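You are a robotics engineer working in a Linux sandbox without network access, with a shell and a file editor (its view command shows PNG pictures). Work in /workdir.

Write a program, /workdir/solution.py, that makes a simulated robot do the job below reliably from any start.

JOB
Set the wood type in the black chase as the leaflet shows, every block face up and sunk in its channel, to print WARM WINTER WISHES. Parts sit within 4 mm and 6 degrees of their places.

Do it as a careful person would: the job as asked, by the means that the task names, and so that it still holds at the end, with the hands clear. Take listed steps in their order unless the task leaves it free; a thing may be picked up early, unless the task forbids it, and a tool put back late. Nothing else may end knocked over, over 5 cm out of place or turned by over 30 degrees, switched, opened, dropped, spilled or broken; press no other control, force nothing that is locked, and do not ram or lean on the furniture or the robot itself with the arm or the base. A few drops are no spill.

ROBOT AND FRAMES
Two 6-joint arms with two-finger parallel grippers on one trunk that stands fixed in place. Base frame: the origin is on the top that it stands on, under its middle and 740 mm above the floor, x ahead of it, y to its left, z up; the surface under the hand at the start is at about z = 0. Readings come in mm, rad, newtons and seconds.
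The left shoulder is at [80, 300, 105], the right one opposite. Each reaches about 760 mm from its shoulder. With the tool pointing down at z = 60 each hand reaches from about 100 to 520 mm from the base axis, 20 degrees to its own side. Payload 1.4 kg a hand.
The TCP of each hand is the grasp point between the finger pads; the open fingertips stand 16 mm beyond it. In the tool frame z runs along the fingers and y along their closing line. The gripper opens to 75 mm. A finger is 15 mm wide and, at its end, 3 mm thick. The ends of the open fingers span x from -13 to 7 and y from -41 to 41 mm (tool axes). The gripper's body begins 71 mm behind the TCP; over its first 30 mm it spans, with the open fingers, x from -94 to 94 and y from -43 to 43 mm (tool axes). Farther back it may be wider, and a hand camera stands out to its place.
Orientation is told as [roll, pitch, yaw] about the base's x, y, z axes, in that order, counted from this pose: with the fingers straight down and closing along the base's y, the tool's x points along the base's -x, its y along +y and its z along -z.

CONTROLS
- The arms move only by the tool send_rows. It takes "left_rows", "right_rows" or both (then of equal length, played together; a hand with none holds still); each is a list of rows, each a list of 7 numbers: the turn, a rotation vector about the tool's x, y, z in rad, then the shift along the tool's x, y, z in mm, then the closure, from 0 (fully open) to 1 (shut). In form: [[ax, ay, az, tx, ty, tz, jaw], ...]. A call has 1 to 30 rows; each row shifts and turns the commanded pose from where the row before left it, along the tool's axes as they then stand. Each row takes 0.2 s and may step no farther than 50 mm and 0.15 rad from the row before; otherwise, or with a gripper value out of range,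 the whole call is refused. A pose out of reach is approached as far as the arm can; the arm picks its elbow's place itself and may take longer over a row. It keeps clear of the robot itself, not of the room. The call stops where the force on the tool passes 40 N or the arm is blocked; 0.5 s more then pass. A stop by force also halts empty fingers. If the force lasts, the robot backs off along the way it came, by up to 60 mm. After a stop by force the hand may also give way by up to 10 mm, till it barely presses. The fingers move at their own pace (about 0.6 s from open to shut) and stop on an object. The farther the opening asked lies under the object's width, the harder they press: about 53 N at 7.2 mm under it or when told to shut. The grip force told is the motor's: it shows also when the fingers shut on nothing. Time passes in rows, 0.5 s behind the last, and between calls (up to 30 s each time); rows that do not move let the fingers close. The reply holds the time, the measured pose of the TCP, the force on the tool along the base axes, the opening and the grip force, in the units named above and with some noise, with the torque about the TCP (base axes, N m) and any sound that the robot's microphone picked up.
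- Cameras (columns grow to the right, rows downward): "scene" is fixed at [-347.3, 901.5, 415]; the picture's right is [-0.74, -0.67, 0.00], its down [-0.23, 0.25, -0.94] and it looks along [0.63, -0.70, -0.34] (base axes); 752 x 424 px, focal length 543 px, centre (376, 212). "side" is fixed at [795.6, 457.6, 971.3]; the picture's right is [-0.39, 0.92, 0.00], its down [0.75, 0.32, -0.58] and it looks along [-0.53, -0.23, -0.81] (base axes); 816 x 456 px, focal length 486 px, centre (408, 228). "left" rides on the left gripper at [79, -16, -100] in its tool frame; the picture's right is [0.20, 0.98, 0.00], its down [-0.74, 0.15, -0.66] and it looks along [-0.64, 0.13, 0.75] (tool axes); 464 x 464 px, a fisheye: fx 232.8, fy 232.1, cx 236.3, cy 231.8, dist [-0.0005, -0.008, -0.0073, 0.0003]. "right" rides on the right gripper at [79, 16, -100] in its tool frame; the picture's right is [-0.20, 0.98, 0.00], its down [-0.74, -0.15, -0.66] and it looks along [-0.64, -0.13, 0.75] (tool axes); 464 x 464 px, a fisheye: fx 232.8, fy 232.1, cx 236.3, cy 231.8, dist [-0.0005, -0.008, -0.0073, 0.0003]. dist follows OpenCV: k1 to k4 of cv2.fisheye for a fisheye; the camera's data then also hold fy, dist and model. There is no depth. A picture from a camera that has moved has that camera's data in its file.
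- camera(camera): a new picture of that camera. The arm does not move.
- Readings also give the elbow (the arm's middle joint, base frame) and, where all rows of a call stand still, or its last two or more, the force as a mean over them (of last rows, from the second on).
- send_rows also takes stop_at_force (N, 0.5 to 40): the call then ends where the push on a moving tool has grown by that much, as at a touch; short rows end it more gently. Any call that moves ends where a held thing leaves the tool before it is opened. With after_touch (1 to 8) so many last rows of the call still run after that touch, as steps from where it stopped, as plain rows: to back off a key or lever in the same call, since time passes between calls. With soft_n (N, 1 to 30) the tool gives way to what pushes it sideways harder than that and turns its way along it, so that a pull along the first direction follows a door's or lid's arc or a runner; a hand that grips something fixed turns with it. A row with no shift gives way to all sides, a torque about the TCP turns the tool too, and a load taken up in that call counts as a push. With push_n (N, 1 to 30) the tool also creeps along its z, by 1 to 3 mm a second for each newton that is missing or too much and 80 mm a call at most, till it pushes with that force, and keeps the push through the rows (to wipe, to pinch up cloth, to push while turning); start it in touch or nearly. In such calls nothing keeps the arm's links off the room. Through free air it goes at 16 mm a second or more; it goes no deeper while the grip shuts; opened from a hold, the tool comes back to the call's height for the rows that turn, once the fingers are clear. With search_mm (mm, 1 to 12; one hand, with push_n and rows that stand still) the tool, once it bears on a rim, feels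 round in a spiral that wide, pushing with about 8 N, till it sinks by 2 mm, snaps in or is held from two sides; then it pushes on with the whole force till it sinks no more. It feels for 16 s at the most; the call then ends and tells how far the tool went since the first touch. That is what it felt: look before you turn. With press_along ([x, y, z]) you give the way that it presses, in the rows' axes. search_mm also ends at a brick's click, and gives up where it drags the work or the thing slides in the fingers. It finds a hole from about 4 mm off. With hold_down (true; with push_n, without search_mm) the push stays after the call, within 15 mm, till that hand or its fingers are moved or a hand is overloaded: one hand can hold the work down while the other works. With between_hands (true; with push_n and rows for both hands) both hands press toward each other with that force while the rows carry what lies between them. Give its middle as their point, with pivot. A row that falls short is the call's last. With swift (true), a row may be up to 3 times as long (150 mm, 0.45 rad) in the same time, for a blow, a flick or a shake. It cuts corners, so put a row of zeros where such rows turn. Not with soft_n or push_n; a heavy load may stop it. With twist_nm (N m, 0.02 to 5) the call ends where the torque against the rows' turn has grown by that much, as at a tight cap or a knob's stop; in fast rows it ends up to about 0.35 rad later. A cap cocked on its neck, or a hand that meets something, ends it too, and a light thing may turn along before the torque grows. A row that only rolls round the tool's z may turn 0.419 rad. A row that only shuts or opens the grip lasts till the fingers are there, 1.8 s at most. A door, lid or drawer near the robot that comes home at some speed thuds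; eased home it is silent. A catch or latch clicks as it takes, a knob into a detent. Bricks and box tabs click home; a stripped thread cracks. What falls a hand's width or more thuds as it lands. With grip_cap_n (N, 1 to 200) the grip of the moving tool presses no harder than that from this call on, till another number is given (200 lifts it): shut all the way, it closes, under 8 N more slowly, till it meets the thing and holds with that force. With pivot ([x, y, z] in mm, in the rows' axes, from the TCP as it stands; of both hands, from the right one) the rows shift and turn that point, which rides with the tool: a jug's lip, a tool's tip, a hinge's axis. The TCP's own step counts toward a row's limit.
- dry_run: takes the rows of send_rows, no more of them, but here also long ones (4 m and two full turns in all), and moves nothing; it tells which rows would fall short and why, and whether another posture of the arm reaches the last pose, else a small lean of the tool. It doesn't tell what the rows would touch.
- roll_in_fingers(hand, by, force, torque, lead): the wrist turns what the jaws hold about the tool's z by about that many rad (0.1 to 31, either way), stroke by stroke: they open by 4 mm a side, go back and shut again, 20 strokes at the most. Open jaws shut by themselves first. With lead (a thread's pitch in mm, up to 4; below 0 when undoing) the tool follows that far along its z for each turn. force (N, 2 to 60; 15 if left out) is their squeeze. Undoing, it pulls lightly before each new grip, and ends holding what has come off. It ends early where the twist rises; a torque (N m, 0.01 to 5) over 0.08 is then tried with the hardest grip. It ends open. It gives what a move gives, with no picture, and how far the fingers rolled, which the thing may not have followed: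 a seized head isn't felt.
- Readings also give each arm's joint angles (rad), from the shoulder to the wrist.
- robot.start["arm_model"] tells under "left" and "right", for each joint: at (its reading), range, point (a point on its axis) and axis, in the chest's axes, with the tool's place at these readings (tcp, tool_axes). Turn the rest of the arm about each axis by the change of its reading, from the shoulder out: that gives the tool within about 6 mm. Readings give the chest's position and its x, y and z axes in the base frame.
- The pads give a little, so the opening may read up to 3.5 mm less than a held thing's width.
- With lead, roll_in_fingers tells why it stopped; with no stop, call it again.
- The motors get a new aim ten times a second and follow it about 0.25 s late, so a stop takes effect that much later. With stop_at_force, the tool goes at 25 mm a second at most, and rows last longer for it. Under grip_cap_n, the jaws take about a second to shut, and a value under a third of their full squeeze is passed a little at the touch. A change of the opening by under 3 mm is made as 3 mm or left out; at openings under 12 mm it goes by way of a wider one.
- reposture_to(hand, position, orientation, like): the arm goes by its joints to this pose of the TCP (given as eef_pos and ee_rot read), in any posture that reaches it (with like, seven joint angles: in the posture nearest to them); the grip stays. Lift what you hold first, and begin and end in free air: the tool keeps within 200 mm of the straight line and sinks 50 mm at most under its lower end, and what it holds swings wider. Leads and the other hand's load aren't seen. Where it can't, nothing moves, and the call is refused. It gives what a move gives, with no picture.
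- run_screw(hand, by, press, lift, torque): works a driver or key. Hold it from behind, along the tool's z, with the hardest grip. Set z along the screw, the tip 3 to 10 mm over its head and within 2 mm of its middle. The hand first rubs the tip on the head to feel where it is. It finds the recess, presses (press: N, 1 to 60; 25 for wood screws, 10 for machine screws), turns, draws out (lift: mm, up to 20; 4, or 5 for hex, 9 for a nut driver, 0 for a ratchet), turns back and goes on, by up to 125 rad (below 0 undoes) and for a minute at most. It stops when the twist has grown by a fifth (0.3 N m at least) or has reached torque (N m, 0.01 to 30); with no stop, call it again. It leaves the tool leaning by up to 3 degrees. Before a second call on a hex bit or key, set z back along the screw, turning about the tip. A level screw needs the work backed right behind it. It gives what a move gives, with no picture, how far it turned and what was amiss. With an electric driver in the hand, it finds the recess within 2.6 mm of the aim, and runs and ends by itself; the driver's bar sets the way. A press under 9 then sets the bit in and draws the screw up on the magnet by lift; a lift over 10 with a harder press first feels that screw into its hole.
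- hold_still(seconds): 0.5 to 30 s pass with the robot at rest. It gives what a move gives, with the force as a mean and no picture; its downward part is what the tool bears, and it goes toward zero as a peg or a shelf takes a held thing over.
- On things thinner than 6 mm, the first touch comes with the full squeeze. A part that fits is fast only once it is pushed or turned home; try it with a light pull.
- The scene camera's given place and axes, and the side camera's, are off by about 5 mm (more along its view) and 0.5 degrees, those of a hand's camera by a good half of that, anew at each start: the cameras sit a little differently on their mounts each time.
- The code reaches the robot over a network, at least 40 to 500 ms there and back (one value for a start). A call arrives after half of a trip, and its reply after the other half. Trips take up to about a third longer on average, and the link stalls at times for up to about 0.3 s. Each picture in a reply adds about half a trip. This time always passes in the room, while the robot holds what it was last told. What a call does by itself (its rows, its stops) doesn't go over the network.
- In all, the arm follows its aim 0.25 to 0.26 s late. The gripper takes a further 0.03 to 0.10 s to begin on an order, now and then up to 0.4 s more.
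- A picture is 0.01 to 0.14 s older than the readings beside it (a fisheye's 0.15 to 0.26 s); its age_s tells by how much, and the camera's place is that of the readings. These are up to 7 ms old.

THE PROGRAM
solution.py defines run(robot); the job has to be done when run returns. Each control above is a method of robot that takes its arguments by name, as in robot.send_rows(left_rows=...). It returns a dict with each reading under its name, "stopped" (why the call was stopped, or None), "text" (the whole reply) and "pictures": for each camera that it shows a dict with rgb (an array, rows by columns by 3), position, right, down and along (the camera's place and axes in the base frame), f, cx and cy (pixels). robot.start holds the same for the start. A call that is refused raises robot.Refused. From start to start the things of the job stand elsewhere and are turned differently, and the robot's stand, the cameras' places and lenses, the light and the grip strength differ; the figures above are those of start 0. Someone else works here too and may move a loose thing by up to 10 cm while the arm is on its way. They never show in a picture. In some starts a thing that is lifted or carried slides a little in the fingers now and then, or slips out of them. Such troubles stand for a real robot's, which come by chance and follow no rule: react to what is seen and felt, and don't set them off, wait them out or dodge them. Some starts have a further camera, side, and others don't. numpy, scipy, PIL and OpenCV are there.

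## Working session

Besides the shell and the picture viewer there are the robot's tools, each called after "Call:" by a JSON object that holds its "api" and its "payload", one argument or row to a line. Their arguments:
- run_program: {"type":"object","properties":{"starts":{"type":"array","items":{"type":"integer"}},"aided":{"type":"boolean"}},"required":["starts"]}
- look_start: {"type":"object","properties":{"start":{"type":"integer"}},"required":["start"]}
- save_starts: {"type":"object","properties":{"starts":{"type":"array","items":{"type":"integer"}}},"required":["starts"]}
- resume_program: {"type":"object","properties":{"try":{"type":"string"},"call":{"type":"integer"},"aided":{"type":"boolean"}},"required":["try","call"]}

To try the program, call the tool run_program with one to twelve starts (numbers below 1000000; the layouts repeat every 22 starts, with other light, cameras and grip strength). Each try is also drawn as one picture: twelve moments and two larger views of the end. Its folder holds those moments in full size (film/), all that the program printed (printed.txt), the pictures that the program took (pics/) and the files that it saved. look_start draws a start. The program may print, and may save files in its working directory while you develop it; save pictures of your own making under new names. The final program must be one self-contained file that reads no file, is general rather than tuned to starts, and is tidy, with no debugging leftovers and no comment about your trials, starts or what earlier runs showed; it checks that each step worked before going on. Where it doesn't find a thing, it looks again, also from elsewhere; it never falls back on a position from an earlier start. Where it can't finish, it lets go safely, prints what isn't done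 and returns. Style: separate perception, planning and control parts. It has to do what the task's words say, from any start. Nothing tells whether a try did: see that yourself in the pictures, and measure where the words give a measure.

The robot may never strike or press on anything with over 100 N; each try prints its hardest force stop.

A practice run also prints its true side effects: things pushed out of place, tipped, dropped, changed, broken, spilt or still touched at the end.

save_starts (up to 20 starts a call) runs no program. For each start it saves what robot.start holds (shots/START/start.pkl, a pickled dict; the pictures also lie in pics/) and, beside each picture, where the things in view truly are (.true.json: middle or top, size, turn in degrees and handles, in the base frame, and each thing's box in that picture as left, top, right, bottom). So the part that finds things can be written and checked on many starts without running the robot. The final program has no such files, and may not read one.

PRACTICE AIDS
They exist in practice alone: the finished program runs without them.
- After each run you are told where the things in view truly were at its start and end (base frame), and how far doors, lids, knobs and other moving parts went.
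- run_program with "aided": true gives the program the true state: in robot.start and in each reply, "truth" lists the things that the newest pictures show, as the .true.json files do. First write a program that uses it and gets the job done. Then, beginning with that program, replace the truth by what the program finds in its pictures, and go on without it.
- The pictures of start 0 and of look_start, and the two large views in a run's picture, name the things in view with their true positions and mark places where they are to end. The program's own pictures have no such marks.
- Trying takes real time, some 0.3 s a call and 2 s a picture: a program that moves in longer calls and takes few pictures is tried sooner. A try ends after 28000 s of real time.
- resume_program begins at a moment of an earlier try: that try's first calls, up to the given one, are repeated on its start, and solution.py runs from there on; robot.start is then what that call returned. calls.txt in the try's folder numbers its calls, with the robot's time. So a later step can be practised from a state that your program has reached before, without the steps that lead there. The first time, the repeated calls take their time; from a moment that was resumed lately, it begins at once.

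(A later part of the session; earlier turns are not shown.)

```bash
cd /workdir; cat src/a_head.py src/b_facts.py src/b_glyphs_tail.py src/c_geometry.py; cat src/g_search.py | sed -n 1,215p
```

```text
"""Set WARM WINTER WISHES in wood type, with two soft-jointed arms and their hand cameras.

The parts, in order: the job's facts, geometry, perception, planning, control, the job itself.
Lengths are in mm, angles in rad; poses are 4 x 4 matrices in the base frame unless told otherwise.
"""
import re
from collections import Counter
from contextlib import suppress
from dataclasses import dataclass, field, replace
from functools import cache
from heapq import heappop, heappush
from itertools import product

import cv2
import numpy as np
from numpy.linalg import inv, norm
from scipy.spatial import cKDTree
from scipy.spatial.distance import cdist
from scipy.spatial.transform import Rotation

# ======================================================================================
# The job's facts
# ======================================================================================

TYPE_HEIGHT, RELIEF = 23.0, 2.5  # of a block, and of the face that stands on its body
LINE_DEPTH, BORDER_DEPTH, CHANNEL_PLAY = 34.0, 17.0, 1.5
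DIAMOND_PITCH = 17.0

# The chase's frame: origin in the middle of its top, the red mark toward -x.
CHASE_TOP, CHANNEL_DEPTH = 15.7, 12.0
CHASE_OUTSIDE, CHASE_INSIDE = (126.75, 111.6), (111.75, 96.6)  # half sizes
RAILS = ((17.75, 37.75), (73.25, 93.25))  # x from and to, on either side of the middle
RED_MARK = (-124.4, -114.0, 35.5)  # x from and to, half its length

# The leaflet's steps. Each fills channels: x, half length, and the type from -y to +y, so that it reads in mirror.
STEPS = (((102.5, 96.6, "="), (-102.5, 96.6, "=")),
         ((55.5, 96.6, "*WARM*"),),
         ((0.0, 91.1, "WINTER"),),
         ((-55.5, 84.8, "WISHES"),))

TABLE_GREY, SHADED_WOOD, PALE_WOOD = (0.455, 0.465, 0.46), (0.36, 0.28, 0.17), (0.86, 0.77, 0.62)
BLACK, RED, GREEN = (0.29, 0.27, 0.26), (0.7, 0.3, 0.3), (0.28, 0.45, 0.33)

EITHER_WAY_UP = "=*HI"
NEARLY_EITHER_WAY_UP = "NS"

# A leaflet's frame: origin in the middle of its foot, facing -x.
LEAFLET_HALF_WIDTH, LEAFLET_LENGTH, LEAFLET_LEAN, LEAFLET_FOOTING = 210.0, 305.0, 0.51, 190.0

# The bench in the chase's frame: the stretch that belongs to this job, and what stands at the next workplace.
WORKPLACE = ((-345.0, 345.0), (-570.0, 520.0))
NEXT_LEAFLET = (52.0, 698.0)
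NEXT_THINGS = (((110, 275), (458, 570), 32), ((120, 265), (472, 556), 115), ((90, 220), (620, 830), 50))  # x, y, height

# The robot's trunk in the base frame: the feet of the mast and of the arms as boxes, the posts on them as balls.
FEET = (((-41, 41), (-41, 41), (0, 50)), ((26, 94), (199, 401), (0, 61)), ((26, 94), (-401, -199), (0, 61)))
POSTS = [(-0.18 * z, 0, z, 28) for z in range(40, 400, 25)] + [(60, y, z, 48) for y in (300, -300) for z in (50, 81, 105)]

OTHER = {"left": "right", "right": "left"}

# The hand, in the tool's frame. A finger's points: x, distance out from its pad, z.
FINGER_BACK = ((8.0, 1.9, 12), (7.9, 4.9, -4), (8.1, 6.6, -14), (8.1, 19.1, -44))
FINGER_HEEL = ((-6.45, -0.7, 9), (-14.7, -0.7, 0), (-41.6, 1.1, -30))
FINGER_REST = ((7.5, 0, 16), (7.5, 1.5, 16), (-1, 0, 16), (-1, 1.5, 16), (8, 0, -20), (8, 25, -54), (8, 25, -66),
               (8, 0, -66), (-70, 1, -62), (-70, 25, -62))
FULL_OPENING = 75.0
PINCH = np.array([1.0, 0.0, 11.0])  # the middle of the pads' hold on a block

# Balls that fill the left arm, as x, y, z, radius: upper arm, forearm, wrist (each in its joint's frame), hand, finger.
LINK_BALLS = {1: [(0, 0, z, 42) for z in (0, 53, 106, 159, 212, 264)],
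              2: [(-60, 0, z, 42) for z in (40, 90, 140, 190)] + [(-60, 0, 245, 47)],
              4: [(0, 0, -35, 38), (0, 0, 0, 36), (0, 0, 40, 36), (-52, 0, 0, 38), (-80, 0, 0, 40)]}
HAND_BALLS = ([(x, y, -82, 21) for x in (-76, -44, -12) for y in (-27, 0, 27)]
              + [(87, -17, -109, 22), (52, -10, -118, 16), (15, -4, -127, 18)])
FINGER_BALLS = [(3, 0, 11, 5), (-2, 1, -6, 10), (-4, 5, -27, 13), (-24, 2, -26, 10), (-4, 12, -52, 17), (-32, 8, -50, 16),
                (-58, 5, -55, 13), (-82, 3, -59, 11)]

# ======================================================================================
# Geometry
# ======================================================================================

X, Y, Z = 0, 1, 2


def shift(x=0.0, y=0.0, z=0.0):
    """Translation; arrays of values give an array of poses."""
    offset = np.stack(np.broadcast_arrays(x, y, z), -1)
    pose = np.tile(np.eye(4), offset.shape[:-1] + (1, 1))
    pose[..., :3, 3] = offset
    return pose


def turn(axis, angle):
    """Rotation about a coordinate axis; an array of angles gives an array of poses."""
    pose = np.tile(np.eye(4), np.shape(angle) + (1, 1))
    i, j = (axis + 1) % 3, (axis + 2) % 3
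    pose[..., i, i] = pose[..., j, j] = np.cos(angle)
    pose[..., j, i] = np.sin(angle)
    pose[..., i, j] = -np.sin(angle)
    return pose


def to_pose(step):
    """The pose of a step, which is a shift followed by a rotation vector; an array of steps gives an array of poses."""
    pose = shift(*by_axis(step[..., :3]))
    pose[..., :3, :3] = Rotation.from_rotvec(step[..., 3:].reshape(-1, 3)).as_matrix().reshape(step.shape[:-1] + (3, 3))
    return pose


def to_step(pose):
    return np.r_[pose[:3, 3], Rotation.from_matrix(pose[:3, :3]).as_rotvec()]


def carry(pose, points):
    """Points of a frame, told in the frame that its pose is given in."""
    return np.asarray(points) @ np.swapaxes(pose[..., :3, :3], -1, -2) + pose[..., None, :3, 3]


def adjoint(pose):
    """Matrix that tells a small step of a frame as a step of the frame it is given in."""
    rotation = pose[:3, :3]
    return np.block([[rotation, np.cross(pose[:3, 3], rotation.T).T], [np.zeros((3, 3)), rotation]])


def heading(pose, axis=X):
    return np.arctan2(pose[..., 1, axis], pose[..., 0, axis])


def levelled(pose, height):
    """The upright pose at this height with the same place and heading."""
    return shift(pose[0, 3], pose[1, 3], height) @ turn(Z, heading(pose))


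def blend(first, second, part):
    return first @ to_pose(part * to_step(inv(first) @ second))


def in_batches(function, cases, size=400):
    """A function's values for many cases, taken a few at a time to spare memory."""
    return np.concatenate([function(cases[first:first + size]) for first in range(0, max(len(cases), 1), size)])


def by_axis(vectors):
    return np.ascontiguousarray(np.moveaxis(vectors, -1, 0))


def box_distance(points, pose, half):
    """Signed distance of points from a box."""
    beyond = by_axis(np.abs((points - pose[:3, 3]) @ pose[:3, :3]) - half)
    return norm(np.maximum(beyond, 0), axis=0) + np.minimum(beyond.max(0), 0)


def box_crossing(origins, directions, low, high):
    """Ray parameters at which rays enter and leave boxes that lie along the axes."""
    directions = np.where(np.abs(directions) < 1e-9, 1e-9, directions)
    a, b = by_axis((low - origins) / directions), by_axis((high - origins) / directions)
    return np.minimum(a, b).max(0), np.maximum(a, b).min(0)


def box_skin(half):
    """Points all over a box, most of all on its top; the normals there, and the share of the surface each stands for."""
    rows = []
    for axis, sign in product(range(3), (1, -1)):
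        counts = np.clip(np.round(half / (1.7 if (axis, sign) == (Z, 1) else 3.5)), 3, 30).astype(int)
        ticks = [[sign] if i == axis else (np.arange(count) + 0.5) * 2 / count - 1 for i, count in enumerate(counts)]
        area = np.delete(half / counts, axis).prod()
        rows += [(half * point, np.eye(3)[axis] * sign, area) for point in product(*ticks)]
    points, normals, areas = map(np.array, zip(*rows))
    return points, normals, areas / areas.sum()


def spaced(corners, spacing, closed=False):
    """Points along a polyline, its corners among them, no farther apart than the spacing."""
    corners = np.asarray(corners, float)
    ends = np.roll(corners, -1, 0) if closed else corners[1:]
    pieces = [np.linspace(a, b, int(norm(b - a) / spacing) + 1, endpoint=False) for a, b in zip(corners, ends)]
    return np.vstack(pieces if closed else pieces + [corners[-1:]])


class Chain:
    """Kinematics of one arm. Joints: azimuth, shoulder, elbow, wrist pitch, wrist swing, roll."""

    UPPER, FORE, BEND, WRIST = 264.0, 252.2, 0.2402, 74.1
    SHOULDER_OUT = 20.0
    TOOL = shift(44.0, 0.0, 166.1)
    LOW = np.array([-2.58, -1.536, 0.035, -1.536, -1.536, -2.059])
    HIGH = np.array([2.58, 2.059, 3.054, 1.536, 1.536, 2.059])
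    TO_STOP = 0.035  # from these limits to the joints' hard stops
    AXES = ((Z, 1), (Y, 1), (Y, 1), (Y, 1), (X, -1), (Z, 1))

    def __init__(self, side):
        self.side = side
        self.root = np.array([60.0, 300.0 * side, 105.0])
        self.links = [shift(*self.root), shift(self.SHOULDER_OUT), shift(z=self.UPPER),
                      shift(-self.FORE * np.sin(self.BEND), 0, self.FORE * np.cos(self.BEND)),
                      shift(z=self.WRIST), np.eye(4)]

    def frames(self, joints):
        """The frame behind each joint, then the tool's."""
        frames = [np.eye(4)]
        for link, (axis, sign), angle in zip(self.links, self.AXES, np.moveaxis(joints, -1, 0)):
            frames.append(frames[-1] @ link @ turn(axis, sign * angle))
        return frames[1:] + [frames[-1] @ self.TOOL]

    def tool(self, joints):
        return self.frames(joints)[-1]

    def twists(self, joints):
        """Per joint (columns), the step of the base frame that a turn of it gives the tool."""
        axes = [(frame[:3, 3], sign * frame[:3, axis]) for frame, (axis, sign) in zip(self.frames(joints), self.AXES)]
        return np.array([np.r_[np.cross(point, axis), axis] for point, axis in axes]).T

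    def joints(self, tool, nearest=False):
        """Joint angles for poses of the tool. Where the arm is too short they are NaN, or else the nearest ones."""
        wrist = (tool @ inv(self.TOOL))[..., :3, 3] - self.root
        azimuth = np.arctan2(wrist[..., 1], wrist[..., 0])
        local = turn(Z, -azimuth) @ tool
        swing = np.arcsin(np.clip(local[..., 1, 2], -1, 1))
        pitch = np.arctan2(local[..., 0, 2], local[..., 2, 2]) % (2 * np.pi)
        roll = heading(turn(X, swing) @ turn(Y, -pitch) @ local)
        out = np.hypot(wrist[..., 0], wrist[..., 1]) - self.SHOULDER_OUT - self.WRIST * np.sin(pitch)
        up = wrist[..., 2] - self.WRIST * np.cos(pitch)
        cosine = (out ** 2 + up ** 2 - self.UPPER ** 2 - self.FORE ** 2) / (2 * self.UPPER * self.FORE)
        elbow = np.where(nearest | (np.abs(cosine) <= 1), np.arccos(np.clip(cosine, -1, 0.99 if nearest else 1)), np.nan)
        shoulder = np.arctan2(out, up) - np.arctan2(self.FORE * np.sin(elbow), self.UPPER + self.FORE * np.cos(elbow))
        elbow = elbow + self.BEND
        return np.stack([azimuth, shoulder, elbow, pitch - shoulder - elbow, swing, roll], -1)


# ---- Searching a picture for the chase, the leaflet and blocks ----

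def in_sight(view_pose, points, boxes):
    """Whether no box stands between the camera and the points."""
    free = np.ones(points.shape[:-1], bool)
    for pose, half in boxes:
        local = (points - pose[:3, 3]) @ pose[:3, :3]
        enter, leave = box_crossing(local, (inv(pose) @ view_pose)[:3, 3] - local, -half, half)
        free &= (enter > leave) | (leave < 0) | (enter > 1)
    return free


class Overhead:
    """A picture as if taken from straight above a level plane; rows run along x, columns along y."""

    def __init__(self, view, height, pitch, radius, boxes=()):
        self.view, self.height, self.pitch = view, height, pitch
        steps = np.arange(-radius, radius, pitch)
        self.points = np.stack(np.broadcast_arrays(view.pose[0, 3] + steps[:, None], view.pose[1, 3] + steps, height), -1)
        pixels = view.pixels(self.points)
        self.known = (sample(view.clear, pixels) > 0.99) & (np.hypot(steps[:, None], steps) < radius)
        self.known[self.known] = in_sight(view.pose, self.points[self.known], boxes)
        self.image = sample(blur(view.image, 0.6), pixels) + 0.02
        self.grey = self.bare = self.woody = np.zeros_like(self.known)
        self.contrast = np.zeros_like(self.image)
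        grey = self.known & (norm(chroma(self.image) - chroma(np.array(TABLE_GREY)), axis=-1) < 0.06)
        if grey.sum() > 100:
            table = np.median(self.image[grey], axis=0)
            light = self.image.sum(-1) / table.sum()
            self.woody = self.known & (contrast_to(table * light[..., None], self.image)[..., 1] > 0.2) & (light > 0.3)
            self.grey = (self.known & (norm(chroma(self.image) - chroma(table), axis=-1) < 0.035) & (light > 0.5)
                         & (light < 1.45))
            self.bare = self.grey & (blur(np.float32(self.woody), 8 / pitch) < 0.02)
            weight = np.float32(self.bare)
            light = (blur(weight * light, 25 / pitch) + 0.02) / (blur(weight, 25 / pitch) + 0.02)
            self.contrast = contrast_to(table * light[..., None], self.image) * self.known[..., None]

    def on_table(self, pose, half):
        """Whether the table's grey lies round a box."""
        ring = carry(pose, spaced((half + 16) * [(1, 1, 0), (-1, 1, 0), (-1, -1, 0), (1, -1, 0)], 6, closed=True))
        grey, known = (sample(np.float32(mask), self.cells(ring)).sum() for mask in (self.grey, self.known))
        return grey > 0.55 * known

    def cells(self, points):
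        """Column and row of points of the plane."""
        return (points[..., :2] - self.points[0, 0, :2])[..., ::-1] / self.pitch

    def stencil(self, radius):
        """Offsets, in the plane, of the cells of a square template."""
        cells = int(radius / self.pitch)
        return np.stack(np.meshgrid(*[np.arange(-cells, cells + 1) * self.pitch] * 2, indexing="ij"), -1)


def contrast_to(ground, colours):
    """How much brighter, yellower and redder than the ground colours are."""
    return np.float32((np.divide(colours, ground) - 1) @ np.array([[0.33, 0, 1], [0.33, 1.5, -1], [0.33, -1.5, 0]]))


def search_chase(view):
    """The best sighting of the chase anywhere in a picture, or None."""
    plan = Overhead(view, CHASE_TOP, 3, 480)
    warm, red = np.clip(plan.contrast[..., 1] / 0.5, 0, 1), np.clip(plan.contrast[..., 2] / 0.4 - 1, 0, 1)
    warm = np.float32((warm - 0.3) * plan.known)
    guesses = []
    for angle in np.radians(np.arange(-24, 25, 3)):
        x, y = np.moveaxis(plan.stencil(160) @ turn(Z, angle)[:2, :2], -1, 0)
        inside = (np.abs(x) < CHASE_OUTSIDE[X]) & (np.abs(y) < CHASE_OUTSIDE[Y])
        rails = sum((np.abs(x) > low) & (np.abs(x) < high) for low, high in RAILS) * (np.abs(y) < CHASE_INSIDE[Y])
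        mark = (x > RED_MARK[0]) & (x < RED_MARK[1]) & (np.abs(y) < RED_MARK[2])
        score = (cv2.filter2D(warm, -1, np.float32(rails - 0.3 * inside), borderType=cv2.BORDER_CONSTANT)
                 + cv2.filter2D(red, -1, np.float32(3 * mark), borderType=cv2.BORDER_CONSTANT))
        guesses.append((score.max(), angle, plan.points.reshape(-1, 3)[score.argmax()]))
    _, angle, place = max(guesses, key=lambda guess: guess[0])
    spacing = RAILS[1][0] - RAILS[0][0]
    found = [sight_chase(view, shift(*place) @ turn(Z, angle) @ shift(k * spacing), leeway=(15,) * 3 + (0.07,) * 3,
                         reaches=(14, 12, 9, 6, 4, 3)) for k in (-1, 0, 1)]
    return max((sighting for sighting in found if sighting and sighting.share > 0.4 and sighting.misfit < 0.15),
               key=lambda sighting: sighting.share * (1 - 3 * sighting.misfit), default=None)


def search_leaflet(views, chase):
    """The pose of the leaflet behind the chase, from the white margin at its foot and sides, or None."""
    sheet, rim = turn(Y, LEAFLET_LEAN), 4
    across, up = np.linspace(-0.95, 0.95, 24) * LEAFLET_HALF_WIDTH, np.linspace(6, 110, 12)
    inner = [carry(sheet, [(0, y, rim) for y in across] + [(0, s * (LEAFLET_HALF_WIDTH - rim), z) for s in (1, -1) for z in up])]
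    outer = [[(-rim, y, 0) for y in across], carry(sheet, [(0, s * (LEAFLET_HALF_WIDTH + rim), z) for s in (1, -1) for z in up])]
    points = np.vstack(inner + outer)
    whiteness = [np.float32(np.log(view.image.min(-1) + 0.02)) for view in views]
    best = np.array([CHASE_OUTSIDE[X] + 45, 0, 0])
    for reach in ((45, 80, 0.15), (8, 12, 0.03)):
        trials = best + np.stack(np.meshgrid(*[np.linspace(-r, r, 19) for r in reach]), -1).reshape(-1, 3)
        poses = levelled(chase, 0) @ shift(trials[:, 0], trials[:, 1]) @ turn(Z, trials[:, 2])
        placed = carry(poses, points).reshape(len(trials), 2, -1, 3)
        step, count = 0, 0
        for view, white in zip(views, whiteness):
            pixels = view.pixels(placed)
            seen = sample(view.clear, pixels).min(1) > 0.99
            step = step + seen * np.clip(-np.diff(sample(white, pixels), axis=1)[:, 0] / 0.3, -1, 1)
            count = count + seen
        score = (step / (count + 0.5)).mean(1)
        best = trials[score.argmax()]
    return poses[score.argmax()] if score.max() > 0.4 else None


class LetterStencils:
    """The letters and the star at all headings, as they stand out from the table in an Overhead, at several slants."""

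    PITCH, CELLS, REACH = 2.0, 17, 12  # a cell's size; in cells, half a stencil and how far round it is tried
    HEIGHT, EYE, SLANTS = TYPE_HEIGHT - 1, 200.0, np.array([0.1, 0.35, 0.6, 0.85, 1.1])

    def __init__(self):
        self.kinds = [(sort, angle) for sort in SORTS.values() if not sort.is_border for angle in
                      np.radians(np.arange(0, 180 if sort.name in EITHER_WAY_UP + NEARLY_EITHER_WAY_UP else 360, 12))]
        self.stencils = [np.array([self.draw(sort, angle, slant).ravel() for sort, angle in self.kinds])
                         for slant in self.SLANTS]

    def project(self, points):
        return points[..., 1::-1] * (self.EYE / self.PITCH) / -points[..., 2:]

    def draw(self, sort, angle, slant):
        pose = shift(slant * self.EYE, 0, TYPE_HEIGHT / 2 - self.HEIGHT - self.EYE) @ turn(Z, angle)
        corner = np.array([0, slant * (self.EYE - self.HEIGHT / 2) / self.PITCH]) - self.CELLS
        cover = blur(sort.draw(self, pose, corner, np.full(2, 2 * self.CELLS + 1)), 0.7)
        stencil = cover @ contrast_to(TABLE_GREY, sort.colours) * 0.8
        return stencil - stencil.mean((0, 1)) * (1, 0, 0)

    def guesses(self, plan, wanted):
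        """For each place that looks like a block, the likeliest poses of each sort."""
        wood, groups = blur(np.float32(plan.woody & wanted), 8 / plan.pitch), []
        while wood.max() > 0.06 and len(groups) < 30:
            place = plan.points.reshape(-1, 3)[wood.argmax()]
            group = self.guesses_at(plan, place)
            wood[norm(plan.points - place, axis=-1) < 20] = 0
            if group and all(norm((group[0][1] - other[0][1])[:2, 3]) > 15 for other in groups):
                wood[box_distance(plan.points, group[0][1], group[0][0].half) < 22] = 0
                groups.append(group)
        return groups

    def guesses_at(self, plan, place):
        ray = place - plan.view.pose[:3, 3]
        level = np.abs(self.SLANTS - np.hypot(*ray[:2]) / -ray[Z]).argmin()
        frame = shift(*place) @ turn(Z, np.arctan2(ray[Y], ray[X]))
        steps = np.arange(-self.CELLS - self.REACH, self.CELLS + self.REACH + 1) * self.PITCH
        points = carry(frame, np.stack(np.broadcast_arrays(steps[:, None], steps, 0), -1))
        patches = np.lib.stride_tricks.sliding_window_view(sample(plan.contrast, plan.cells(points)),
                                                           (2 * self.CELLS + 1,) * 2 + (3,))
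        stencils = np.float32(self.stencils[level])
        score = 2 * patches.reshape(-1, stencils.shape[1]) @ stencils.T - (stencils ** 2).sum(1)
        if score.max() < 2:
            return []
        middles = points[self.CELLS:-self.CELLS, self.CELLS:-self.CELLS].reshape(-1, 3)
        middles = middles + frame[:3, X] * self.SLANTS[level] * self.HEIGHT / 2 - (0, 0, self.HEIGHT - TYPE_HEIGHT / 2)
        score[norm(middles - middles[score.max(1).argmax()], axis=1) > 14] = -np.inf
        group = []
        for kind in np.argsort(-score.max(0)):
            sort, angle = self.kinds[kind]
            pose = shift(*middles[score[:, kind].argmax()]) @ turn(Z, heading(frame) + angle)
            tried = [other for other_sort, other in group if other_sort is sort]
            if len(tried) < 2 and all(pose[:3, X] @ other[:3, X] < 0.8 for other in tried):
                group.append((sort, pose))
        return group[:8]


STENCILS = LetterStencils()


def border_guesses(plan, wanted):
    """For each row of green diamonds, the pose of a border."""
    green = (greenness(plan.image) > 0.5) & wanted & plan.known & (blur(np.float32(plan.woody), 2) > 0.03)
    count, labels = cv2.connectedComponents(cv2.dilate(np.uint8(green), np.ones((6, 6))))
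    groups = []
    for label in range(1, count):
        points = plan.points[(labels == label) & green][:, :2]
        if len(points) > 30:
            middle = points.mean(0)
            along = np.linalg.svd(points - middle, full_matrices=False)[2][0]
            phase = np.angle(np.exp(2j * np.pi * ((points - middle) @ along) / DIAMOND_PITCH).sum())
            pose = (shift(*middle + along * phase / (2 * np.pi) * DIAMOND_PITCH, TYPE_HEIGHT / 2)
                    @ turn(Z, np.arctan2(along[1], along[0])))
            groups.append([(SORTS["="], count_diamonds(plan.view, pose)[0])])
    return groups


def count_diamonds(view, pose):
    """A border's pose moved by whole diamonds to where its row ends, and whether an end shows."""
    places, shifts = np.arange(-12, 13), np.array(sorted(range(-6, 7), key=abs))
    points = carry(pose, [(place * DIAMOND_PITCH, 0, TYPE_HEIGHT / 2) for place in places])
    steep = (points - view.pose[:3, 3]) @ -pose[:3, Z] > 0.45 * norm(points - view.pose[:3, 3], axis=1)
    present = (greenness(sample(blur(view.image, 1), view.pixels(points))) - 0.5) * view.shows(points) * steep
    score = np.where(np.abs(places - shifts[:, None]) <= 5, 1, -1) @ present - 0.03 * np.abs(shifts)
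    return pose @ shift(shifts[score.argmax()] * DIAMOND_PITCH), np.diff(np.sort(score)[-2:])[0] > 0.6


FINE_FIT, GOOD_FIT, POOR_FIT, SHADED_FIT = 0.1, 0.15, 0.22, 0.28
LYING = (5, 5, 4, 0.03, 0.03, 0.15)  # leeway for a block that lies flat


def identify(view, guesses, on_table=True):
    """The sighting that fits best of these sorts and poses, or None, and whether it leaves no doubt of the sort."""
    found = []
    for rounds, keep in (((2.0, 1.5, 1.0), 4), ((0.7, 0), 4)):
        found = [fit_block(view, sort, pose, LYING, on_table, rounds) for sort, pose in guesses]
        found = sorted((sighting for sighting in found if sighting), key=lambda sighting: sighting.misfit)[:keep]
        guesses = [(sighting.sort, sighting.pose) for sighting in found]
    if not found or found[0].misfit > 1.5 * POOR_FIT:
        return None, False
    best = sight_block(view, found[0].sort, found[0].pose, on_table)
    if best is None:
        return None, False
    rival = min((other.misfit for other in found if other.sort is not best.sort), default=1)
    enough = count_diamonds(view, best.pose)[1] if best.sort.is_border else best.share > 0.7
    return best, best.misfit < GOOD_FIT and enough and rival > 1.25 * best.misfit
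```

```bash
cd /workdir; cat src/h_bench.py
```

```text
# ---- What is known of the bench ----

IN_CHASE = (4, 2, 4, 0.08, 0.08, 0.08)  # leeway for a block that has been set
SLIPS_IN_CHASE = ([(along, 0, 0, 0, 0, 0) for along in (4, -4, 8, -8)]
                  + [(0, way * 2, 6, way * 0.3, 0, 0) for way in (1, -1)] + [(0, 0, 6, 0, way * 0.3, 0) for way in (1, -1)]
                  + [(0, 0, 6, 0, way * 0.06, 0) for way in (1, -1)] + [(0, 0, CHANNEL_DEPTH, 0, 0, 0)])


@dataclass(eq=False)
class Thing:
    """The chase or a block, with the sightings of it during the first survey."""
    pose: np.ndarray
    sort: Sort = None
    sure: bool = True  # of its sort
    sightings: list = field(default_factory=list)
    misses: int = 0  # pictures in a row that should have shown it and did not
    fallen: bool = False  # it may lie any way up, and is only roughly measured

    @property
    def box(self):
        return self.pose, self.sort.half


class Slot:
    """The place of one block in the form. A line is set from its -y end, each block against the one before."""

    def __init__(self, channel, index, before):
        self.x, self.channel_end, line = channel
        widths = [SORTS[name].width for name in line]
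        self.sort, self.before, self.closes_line = SORTS[line[index]], before, index == len(line) - 1
        self.packed = sum(widths[:index]) + widths[index] / 2 - self.channel_end
        self.slack = 2 * self.channel_end - sum(widths)
        self.spread = self.packed + self.slack * (index + 1) / (len(line) + 1)
        self.name = f"{line[index]} of {line}" if len(line) > 1 else f"{'far' if self.x > 0 else 'near'} border"
        self.block = None

    def pose(self, y=None):
        """In the chase's frame, of the block sunk in its channel."""
        return shift(self.x, self.spread if y is None else y, TYPE_HEIGHT / 2 - CHANNEL_DEPTH) @ turn(Z, -np.pi / 2)

    def holds(self, pose, leniency=1.0):
        """Whether a block at this pose in the chase's frame is sunk here, face up and the right way round."""
        offset = inv(self.pose()) @ pose
        misses = np.abs(np.r_[offset[:3, 3], offset[2, :2]])
        right_way = offset[0, X] > 0 or self.sort.name in EITHER_WAY_UP + NEARLY_EITHER_WAY_UP
        allowed = np.array([15, 2.8, 3.3, min(0.2, 3 / self.sort.half[X]), 0.14]) * leniency
        return right_way and offset[2, Z] > 0 and (misses < allowed).all()


def slots_of(step):
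    slots = []
    for channel in step:
        for index in range(len(channel[2])):
            slots.append(Slot(channel, index, slots[-1] if index else None))
    return slots


FOOT_BOXES = [box_between(np.eye(4), *spans) for spans in FEET]


def leaflet_boxes(pose, doubt):
    half_width = LEAFLET_HALF_WIDTH + doubt
    return [box_between(pose @ turn(Y, LEAFLET_LEAN), (-2 - doubt / 3, 6), (-half_width, half_width), (0, LEAFLET_LENGTH)),
            box_between(pose, (95, LEAFLET_FOOTING), (60 - half_width, half_width - 60), (0, 170))]


STEEP = 0.95  # the greatest slant from which a block is told for sure


def well_seen(cameras, lens, clear, points, slant=STEEP, boxes=()):
    """Per camera pose, whether it shows the surroundings of each point from steeply enough above."""
    inner = cv2.erode(clear, np.ones((31, 31)), borderValue=0)
    seen = np.zeros(cameras.shape[:-2] + (len(points),), bool)
    for camera, row in zip(cameras.reshape(-1, 4, 4), seen.reshape(-1, len(points))):
        rays = points - camera[:3, 3]
        row[:] = np.hypot(rays[:, X], rays[:, Y]) < -slant * rays[:, Z]
        if row.any():
            row[row] = sample(inner, lens.project(rays[row] @ camera[:3, :3])) > 0.99
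        if row.any():
            row[row] = in_sight(camera, points[row], boxes)
    return seen


class Bench:
    """The chase, the furniture and the blocks, and which parts of the top still need a look."""

    CELL = 20.0

    def __init__(self, sighting):
        self.chase = Thing(levelled(sighting.pose, CHASE_TOP), sightings=[sighting])
        self.leaflet = None
        self.blocks = []
        self.slots = [slot for step in STEPS for slot in slots_of(step)]
        self.furnish()
        steps = [np.arange(low, high, self.CELL) for low, high in WORKPLACE]
        cells = carry(self.chase.pose, np.stack(np.meshgrid(*steps, 0), -1).reshape(-1, 3))
        self.cells = cells[cells[:, X] > 0] * (1, 1, 0) + (0, 0, STENCILS.HEIGHT)
        self.doubt = np.ones(len(self.cells))
        self.bare = np.zeros(len(self.cells), bool)
        self.clues = np.zeros(len(self.cells))  # how likely a fallen block lies there
        self.felt = {}  # by sort, from finger to finger, where a fallen block was not as wide as it looked
        self.searched = False  # since a block was last lost
        self.surveying = True  # while nothing has been moved, all pictures serve to measure the arms

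    def furnish(self):
        floor = levelled(self.chase.pose, 0)
        own = (floor @ shift(CHASE_OUTSIDE[X] + 35), 50) if self.leaflet is None else (self.leaflet, 3)
        self.furniture = (leaflet_boxes(*own) + leaflet_boxes(floor @ shift(*NEXT_LEAFLET) @ turn(Z, np.pi), 12)
                          + [box_between(floor, x, y, (0, height)) for x, y, height in NEXT_THINGS]
                          + FOOT_BOXES)

    @property
    def chase_box(self):
        return self.chase.pose @ shift(z=-CHASE_TOP / 2), np.r_[CHASE_OUTSIDE, CHASE_TOP / 2]

    @property
    def loose(self):
        fast = [slot.block for slot in self.slots]
        return [block for block in self.blocks if block not in fast]

    @property
    def strays(self):
        """The blocks that have fallen, or lie on the chase and are not set."""
        return [block for block in self.loose if block.fallen or self.over_chase(block.pose[:3, 3], 8)]

    def stock(self):
        """Per sort, how many more blocks have been found than the form needs."""
        stock = Counter(block.sort for block in self.blocks if block.sure)
        stock.subtract(slot.sort for slot in self.slots)
        return stock

    def missing(self):
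        return -self.stock()

    def wanting(self):
        """Whether to search on: a block is missing, and no fallen one is known, which might hide it and so comes first."""
        return bool(self.missing()) and not any(block.fallen for block in self.blocks)

    def end_survey(self):
        self.surveying = False
        for thing in self.blocks + [self.chase]:
            thing.sightings = []

    def over_chase(self, points, margin=0.0):
        return box_distance(points, self.chase.pose, np.r_[CHASE_OUTSIDE, 1e3]) < margin

    def floor(self, points):
        """The height of the table, the chase's top or a channel's bottom under these points, reckoned on the high side."""
        x, y, _ = carry(inv(self.chase.pose), points).T
        in_channel = np.any([(np.abs(x - slot.x) < slot.sort.half[Y] - 2) & (np.abs(y) < slot.channel_end - 3)
                             for slot in self.slots], 0)
        return self.over_chase(points, 2) * CHASE_TOP - in_channel * (CHANNEL_DEPTH - 3)

    def measure_chase(self, view, held=None):
        """The chase's pose as this picture shows it, or else as it was; what lies in it is moved along."""
        found = sight_chase(view, self.chase.pose, self.blocks) or search_chase(view)
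        if found is None:
            return self.chase.pose
        pose = levelled(found.pose, CHASE_TOP)
        for block in self.blocks:
            if block is not held and self.over_chase(block.pose[:3, 3]):
                block.pose = pose @ inv(self.chase.pose) @ block.pose
        self.chase.pose = pose
        return found.pose

    def measure_in_chase(self, view, block, chase):
        """Bring a block on the chase up to date; chase is its pose in this picture. False if the block is not seen."""
        found = sight_loosely(view, block.sort, chase @ inv(self.chase.pose) @ block.pose, IN_CHASE, SLIPS_IN_CHASE)
        if found:
            block.pose = self.chase.pose @ inv(chase) @ found.pose
        return found is not None

    def seat(self, slot, y=None):
        """A slot's block can only lie sunk and straight, behind those before it; by default about where it was seen."""
        place = inv(self.chase.pose) @ slot.block.pose
        y = np.clip(place[1, 3] if y is None else y, slot.packed, slot.channel_end - slot.sort.half[X])
        slot.block.pose = self.chase.pose @ slot.pose(y) @ turn(Z, np.pi * (place[1, X] > 0))

    def find_fallen(self, views, place):
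        """A missing block that these pictures show about a place, however it lies, or None."""
        surplus, loose = +self.stock(), self.loose
        solids = ([(TABLE, *box_between(levelled(self.chase.pose, 0), *WORKPLACE, (-50, 0)))]
                  + chase_solids(self.chase.pose) + [(ANYTHING, *box) for box in self.furniture]
                  + [(block.sort, *block.box) for block in self.blocks
                     if block.sure and not (block.sort in surplus and block in loose)])
        evidence = []
        for view in views:
            chase = sight_chase(view, self.chase.pose, self.blocks)
            evidence.append(Evidence(replace(view, pose=self.chase.pose @ inv(chase.relative)) if chase else view, solids))
        steps = np.arange(-110, 111, 4)
        points = np.stack(np.meshgrid(place[X] + steps, place[Y] + steps, (10, 18, 26, 38)), -1).reshape(-1, 3)
        fits = [(*fit_stray(evidence, sort, seed, solids, self.felt.get(sort, np.zeros(3))), sort)
                for seed in stray_seeds(evidence, points[self.in_workplace(points)]) for sort in self.missing()]
        support, pose, sort = max(fits, key=lambda fit: fit[0], default=(0, None, None))
        return Thing(pose, sort, fallen=True) if support > 0.24 else None

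    def in_workplace(self, points):
        return (box_distance(points, *box_between(self.chase.pose, *WORKPLACE, (-50, 50))) < 0) & (points[..., X] > 0)

    def near(self, place, radius):
        return norm((self.cells - place)[:, :2], axis=1) < radius

    def lose(self, block):
        """The block is not where it was: forget it, and look round there."""
        self.blocks.remove(block)
        near = self.near(block.pose[:3, 3], 130 + block.sort.half[X])
        self.doubt[near], self.bare[near], self.searched = 1, False, False
        self.clues[self.near(block.pose[:3, 3], 0.75 * self.CELL)] = 2

    def suspect_chase(self):
        self.clues[self.over_chase(self.cells, -30)] = 0.2

    def forget_table(self):
        self.blocks = [block for block in self.blocks if block.fallen or self.over_chase(block.pose[:3, 3], 8)]
        self.doubt[:], self.bare[:] = 1, False

    def study(self, view, measured=None):
        """Bring the blocks on the table up to date with a picture; one may have been measured in it already."""
        screens = self.furniture + ([(measured.pose, measured.sort.half + 3)] if measured else [])
        plan = Overhead(view, STENCILS.HEIGHT, 2, 1.2 * (view.pose[2, 3] - STENCILS.HEIGHT), screens)
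        for block in self.loose:
            if block is not measured and block not in self.strays:
                self.review(block, plan, screens)
        wanted = self.in_workplace(plan.points) & ~self.over_chase(plan.points, 12)
        for pose, half in self.furniture + [block.box for block in self.blocks if block.sure]:
            wanted &= self.beside(view, plan.points, pose, half)
        for guesses in border_guesses(plan, wanted):
            self.add(plan, *identify(view, guesses))
        for block in self.blocks:
            if block.sort.is_border:
                wanted &= self.beside(view, plan.points, *block.box)
        for guesses in STENCILS.guesses(plan, wanted):
            self.add(plan, *identify(view, guesses))
        self.tick_off(plan, wanted)

    @staticmethod
    def beside(view, points, pose, half):
        """Whether the camera's rays through these points miss a box and its surroundings."""
        eye = view.pose[:3, 3]
        return in_sight(view.pose, eye + (points - eye) * (eye[Z] / (eye[Z] - points[..., Z:])), [(pose, half + 5)])

    def review(self, block, plan, screens):
        """Measure a known block anew if the picture shows it well, and forget it if it is gone."""
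        view, outline = plan.view, carry(block.pose, block.sort.corners[4:] * (0.6, 1, 1))
        ray = block.pose[:3, 3] - view.pose[:3, 3]
        if norm(ray[:2]) > -ray[Z] or not (view.shows(outline) & in_sight(view.pose, outline, screens)).all():
            return
        found, supplanted = verify_block(view, block.sort, block.pose) if block.sure else (None, True)
        if found and found.misfit < GOOD_FIT + 0.03:
            if norm((found.pose - block.pose)[:2, 3]) > 30:
                block.sightings = []
            block.pose, block.misses = levelled(found.pose, TYPE_HEIGHT / 2), 0
            block.sightings += [found] * self.surveying
        elif supplanted:
            self.blocks.remove(block)
        else:
            block.misses += 1
            bared = sample(np.float32(plan.bare), plan.cells(outline)).sum() > 1.5
            if bared or (self.surveying and block.misses > np.clip(len(block.sightings), 1, 2)):
                self.lose(block)

    def add(self, plan, sighting, sure):
        if sighting and plan.on_table(sighting.pose, sighting.sort.half):
            block = Thing(levelled(sighting.pose, TYPE_HEIGHT / 2), sighting.sort, sure, [sighting])
            if not any(other.sure for other in self.overlapping(block)):
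                self.admit(block)

    def overlapping(self, block):
        points = carry(block.pose, spaced(block.sort.half * [(-0.8, 0, 0), (0.8, 0, 0)], 8))
        return [other for other in self.loose if box_distance(points, *other.box).min() < (0 if block.fallen else 4)]

    def admit(self, block):
        """Take a block into the list, in the stead of those that were thought to lie in its place."""
        self.blocks = [other for other in self.blocks if other not in self.overlapping(block)] + [block]

    def tick_off(self, plan, wanted):
        """Note where the table is bare, where it needs another look, and where wood lies that is no known block."""
        view, cells = plan.view, plan.cells(self.cells)
        bare = sample(cv2.erode(np.float32(plan.bare), np.ones((9, 9))), cells) > 0.99
        self.doubt[well_seen(view.pose, view.lens, view.clear, self.cells)] *= 0.3
        self.bare = bare | (self.bare & (sample(blur(np.float32(plan.woody), 3), cells) < 0.05))
        self.doubt[bare | self.over_chase(self.cells, 10)] = 0
        wood = sample(blur(np.float32(plan.woody & wanted), 4), cells)
        self.clues = np.where(wood > 0.3, np.maximum(self.clues, wood), self.clues * ~(bare & (self.clues <= 1)))
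        for block in self.blocks:
            gap = box_distance(self.cells, *block.box)
            self.doubt[gap < 22] = 0 if block.sure else 1.5
            self.clues[(gap < 22) & (self.clues <= 1)] *= not block.sure
```

```bash
cd /workdir; sed -n 1,300p src/k_job.py
```

```text
# ======================================================================================
# The job
# ======================================================================================

IN_HAND = (5, 0.8, 4, 0.02, 0.15, 0.02)  # leeway for a held block
SLIPS_IN_HAND = ([(along, 0, 0, 0, 0, 0) for along in (4, -4, 8, -8)] + [(0, 0, down, 0, 0, 0) for down in (-4, -8)]
                 + [(0, 0, -2, 0, angle, 0) for angle in (0.1, -0.1, 0.25, -0.25, 0.5, -0.5)])
EMPTY = 9.0  # fingers that shut farther hold nothing
CROSSWISE = [1, 0, 2, 4, 3, 5]  # reorders these for a block that is held by its ends


class Survey:
    """Moves one arm at a time about the bench, and finds what lies on it."""

    def __init__(self, robot):
        self.arms = {side: Arm(robot, side) for side in OTHER}
        self.models = {side: arm.model for side, arm in self.arms.items()}
        self.views = [arm.model.view(robot.start["pictures"][side], arm.opening) for side, arm in self.arms.items()]
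        self.bench = self.planner = self.active = None

    def begin(self):
        first = self.find_chase()
        self.active = OTHER[first]
        for side in (first, OTHER[first]):
            self.get_to_know(self.call_on(side))
            self.search_with(side, 60)
        self.search()
        self.bench.end_survey()
        self.views.clear()

    def find_chase(self):
        """Swing a hand toward the middle, away from what stands at the sides, and turn it till the chase shows."""
        for arm in self.arms.values():
            arm.anchor()
        for arm in sorted(self.arms.values(), key=lambda arm: abs(arm.joints[0])):
            start = arm.joints
            for swing, roll in ((0.45, 0), (0.8, 0), (0.7, 0.7), (0.6, -0.7), (0.1, 0)):
                goal = np.r_[-swing * arm.chain.side, start[1:5], roll * arm.chain.side]
                with suppress(Blocked):
                    arm.travel(np.linspace(arm.joints, goal, 20))
                found = search_chase(self.keep(arm.look()))
                if found:
                    self.bench = Bench(found)
                    self.calibrate()
                    self.planner = Planner(self.arms, self.bench)
                    return arm.side
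        raise Setback("the chase cannot be found")

    def calibrate(self):
        bench = self.bench
        calibrate(self.models, [bench.chase] + [block for block in bench.blocks if block.sure and block.sightings])
        for view in self.views:
            view.pose = self.models[view.side].camera(view.joints)
        bench.furnish()

    def get_to_know(self, arm):
        """Measure an arm's errors on the chase and on its own fingers, and the leaflet's place."""
        bench, first = self.bench, len(self.views)
        marks = carry(bench.chase.pose, np.stack(np.meshgrid(*[np.linspace(-100, 100, 7)] * 2, 0), -1).reshape(-1, 3))
        lookouts, seen = self.planner.prospects(arm.side, marks, 1.6)
        promise = seen.mean(1) / norm(arm.model.camera(lookouts)[:, :3, 3] - bench.chase.pose[:3, 3], axis=1) ** 0.5
        count = 0
        for _ in range(9):
            lookout = lookouts[(promise / (8 + norm(lookouts - arm.joints, axis=1))).argmax()]
            promise *= np.minimum(norm(lookouts - lookout, axis=1) / 1.6, 1)
            found = self.go_to(arm, lookout) and search_chase(self.keep(arm.look()))
            if found:
                if len(bench.chase.sightings) == 1 and bench.chase.sightings[0].share < min(0.6, found.share):
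                    bench.chase.pose, bench.chase.sightings = levelled(found.pose, CHASE_TOP), []
                bench.chase.sightings.append(found)
                self.calibrate()
                count += 1
            own = [view for view in self.views if view.side == arm.side]
            arm.model.fingers = sight_fingers(own, arm.model.told_mount) if count >= 4 else None
            if arm.model.fingers:
                break
        self.calibrate()
        if bench.leaflet is None:
            bench.leaflet = search_leaflet(self.views, bench.chase.pose)
            bench.furnish()
        for view in self.views[first:]:
            self.study(view)

    def keep(self, view):
        if self.bench is None or self.bench.surveying:
            self.views.append(view)
        return view

    def search_with(self, side, least_gain, slant=STEEP):
        """Look with one arm where most is left to be seen, while that is worth it and blocks are missing."""
        lookouts, seen = self.planner.prospects(side, self.bench.cells, slant)
        while self.bench.wanting():
            gain = seen @ self.bench.doubt
            if gain.max(initial=0) < least_gain:
                return
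            arm = self.call_on(side)
            best = (gain / (3 + norm(lookouts - arm.joints, axis=1))).argmax()
            seen[norm(lookouts - lookouts[best], axis=1) < 0.3] = False
            if self.go_to(arm, lookouts[best]):
                self.study(self.keep(arm.look()))

    def study(self, view):
        self.bench.study(view)
        if self.bench.surveying:
            self.calibrate()

    def search(self):
        for least_gain, slant in ((10, STEEP), (3, STEEP), (2, 1.15)):
            for side in (self.active, OTHER[self.active]):
                if self.bench.wanting():
                    self.search_with(side, least_gain, slant)

    def search_again(self):
        """Look for what has gone missing: where it was lost, round there, on the chase, and at last everywhere."""
        bench = self.bench
        for widen in (None, None, bench.suspect_chase, bench.forget_table, None):
            if widen and bench.wanting():
                widen()
            while bench.wanting() and bench.clues.any():
                self.hunt(bench.cells[bench.clues.argmax()])
            self.search()
        if bench.wanting() or not bench.missing():
            bench.searched, bench.clues[:] = True, 0

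    def hunt(self, place):
        """Look at a place from all round for a missing block, and once more if that lies off to the side."""
        bench, places, block = self.bench, [place], None
        reach = 70 if SORTS["="] in bench.missing() else 40
        while len(places) < 3 and bench.missing():
            views = []
            for view in self.views_of(places[-1] + [(0, 0, 0), (reach, 0, 0), (-reach, 0, 0), (0, reach, 0), (0, -reach, 0)], 4):
                bench.study(view)
                if not bench.missing():
                    return
                views.append(view)
            block = bench.find_fallen(views, places[-1]) if len(views) > 1 else None
            if block is None or norm((block.pose[:3, 3] - places[-1])[:2]) < 35:
                break
            places.append(block.pose[:3, 3])
        if block:
            bench.admit(block)
        for place in places:
            bench.clues[bench.near(place, 70)] = 0

    def views_of(self, points, count, sides=None, from_here=False):
        """Pictures of these points, one after another, each from a new direction."""
        if from_here:
            yield self.arms[self.active].look()
        taken = []
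        for side in sides or (self.active, OTHER[self.active]):
            lookouts, seen = self.planner.prospects(side, points, 1.2)
            rays = self.models[side].camera(lookouts)[:, :3, 3] - points.mean(0)
            costs = norm(rays, axis=1) + norm(rays[:, :2], axis=1) / 2 - 500 * seen.mean(1)
            costs[seen.mean(1) < 0.5] = np.inf
            rays /= norm(rays, axis=1, keepdims=True)
            for _ in range(count + 4):
                alike = (rays @ np.reshape(taken, (-1, 3)).T).max(1, initial=0)
                totals = costs + 900 * alike + 30 * norm(lookouts - self.arms[side].joints, axis=1)
                if len(taken) == count or not np.isfinite(totals[alike < 0.96]).any():
                    break
                best = np.where(alike < 0.96, totals, np.inf).argmin()
                costs[norm(lookouts - lookouts[best], axis=1) < 0.4] = np.inf
                if self.go_to(self.call_on(side), lookouts[best]):
                    taken.append(rays[best])
                    yield self.arms[side].look()

    def call_on(self, side):
        """Put the other arm to rest, and give this one."""
        if self.active != side:
            self.rest(self.arms[self.active])
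            self.active = side
        return self.arms[side]

    def rest(self, arm):
        rests = self.planner.rests(arm.side)
        while len(rests) and not self.go_to(arm, rests[0]):
            rests = rests[norm(rests[:, :3] - rests[0, :3], axis=1) > 0.3]
        self.planner.resting[arm.side] = arm.joints

    def go_to(self, arm, joints, load=None):
        """Travel to a posture; False if there is no free way."""
        for _ in range(4):
            path = self.planner.route(arm.side, arm.joints, joints, load)
            if path is None:
                break
            with suppress(Blocked):
                arm.travel(path)
                return True
        return False


class Compositor(Survey):
    """Sets the form, block by block, and checks each."""

    TRIES = 20  # transfers for one slot

    def set_form(self):
        tries = Counter()
        while True:
            slot = next((slot for slot in self.bench.slots if slot.block is None), None)
            if slot is None:
                if self.proof():
                    return
            elif tries[slot] >= self.TRIES:
                raise Setback(f"the {slot.name} could not be set")
            else:
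                tries[slot] += self.work_on(slot)

    def work_on(self, slot):
        """Take one step toward filling a slot; gives how much of a try that was."""
        bench, transfer = self.bench, None
        try:
            if bench.wanting() and not bench.searched:
                self.search_again()
            transfer = self.planner.next_transfer(slot)
            if transfer is None:
                self.look_anew()
                return 4
            self.carry_out(transfer)
            if slot.block:
                self.planner.failures, self.planner.tried_spots = Counter(), []
            if slot.block and slot.closes_line and slot.before and slot.slack > 3:
                self.justify([other for other in bench.slots if other.x == slot.x])
        except Setback as setback:
            print(f"{slot.name}: {setback}; trying again")
            self.recover(transfer)
            if slot.before and isinstance(setback, Jammed):
                self.reinspect(slot.before)
            elif slot.before and transfer and self.wedged(transfer.block, slot.before.block):
                slot.before.block = None
            return 0.25 if isinstance(setback, Blocked) else 1
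        return 1

    def wedged(self, block, neighbour):
        """Whether a fallen block cannot be got out, and lies so near its neighbour that this had better come out first."""
        gap = box_distance(carry(block.pose, block.sort.edges), *neighbour.box).min()
        return block.fallen and gap < 15 and self.planner.failures[block.sort] >= 3

    def look_anew(self):
        """No way is seen to go on: measure the strays again, or else look over the table afresh."""
        for block in self.bench.strays:
            self.bench.lose(block)
        if not self.bench.missing():
            self.bench.forget_table()
        self.search_again()

    def carry_out(self, transfer):
        arm = self.call_on(transfer.side)
        if transfer.block.fallen or self.locate(arm, transfer.block, transfer.grip):
            self.pick_up(arm, transfer)
            if transfer.slot:
                self.insert(arm, transfer)
                self.inspect(transfer.slot, transfer.block)
            else:
                self.put_down(arm, transfer)

    def recover(self, transfer):
        """After a setback: get the hand clear and empty, with no block dropped."""
        arm = self.arms[self.active]
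        if transfer:
            self.planner.failures.update([transfer.block.sort, (transfer.side, transfer.grip)])
        for attempt in range(6):
            try:
                if transfer and transfer.load and arm.opening < EMPTY:
                    transfer.block.pose, transfer.hold = arm.tool @ transfer.load[1], None
                    transfer.block.fallen = True
                load = transfer and transfer.load
                if not load and arm.closure == 1 and arm.opening > EMPTY:
                    arm.set_opening(arm.opening + 12)
                arm.glide(raised(arm.tool, load, CARRY_HEIGHT * (1 if load else 2)), touches=True)
                arm.anchor()
                if load and arm.opening > EMPTY:
                    (self.set_aside if attempt < 4 else self.let_go)(arm, transfer)
                elif load:
                    continue
                if transfer and transfer.block.fallen and transfer.block in self.bench.blocks:
                    self.bench.lose(transfer.block)
                return arm.set_opening(FULL_OPENING)
            except Setback as setback:
                print(f"While clearing the hand: {setback}")
        raise Setback("the hand cannot be cleared")

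    def set_aside(self, arm, transfer):
        transfer.block.pose = arm.tool @ inv(transfer.hold)
        aside = self.planner.aside(transfer.block, [(0, arm.side, replace(transfer.grip, hold=transfer.hold))])
        if aside is None:
            raise Setback("there is no free spot for the block")
        transfer.goal = aside.goal
        self.put_down(arm, transfer)

    def let_go(self, arm, transfer):
        """Lower the held block onto whatever is under it."""
        block, bench = transfer.block, self.bench
        outline = carry(arm.tool @ inv(transfer.hold), block.sort.edges) * (1, 1, 0)
        boxes = [bench.chase_box] + [other.box for other in bench.blocks if other is not block]
        under = [pose[2, 3] + half[Z] for pose, half in boxes if box_distance(outline, pose, half * (1, 1, 9)).min() < 0]
        arm.glide(shift(z=max(under, default=0) - lowest(arm.tool, transfer.load)) @ arm.tool, touches=True)
        block.pose, block.fallen, transfer.hold = arm.tool @ inv(transfer.hold), True, None
```

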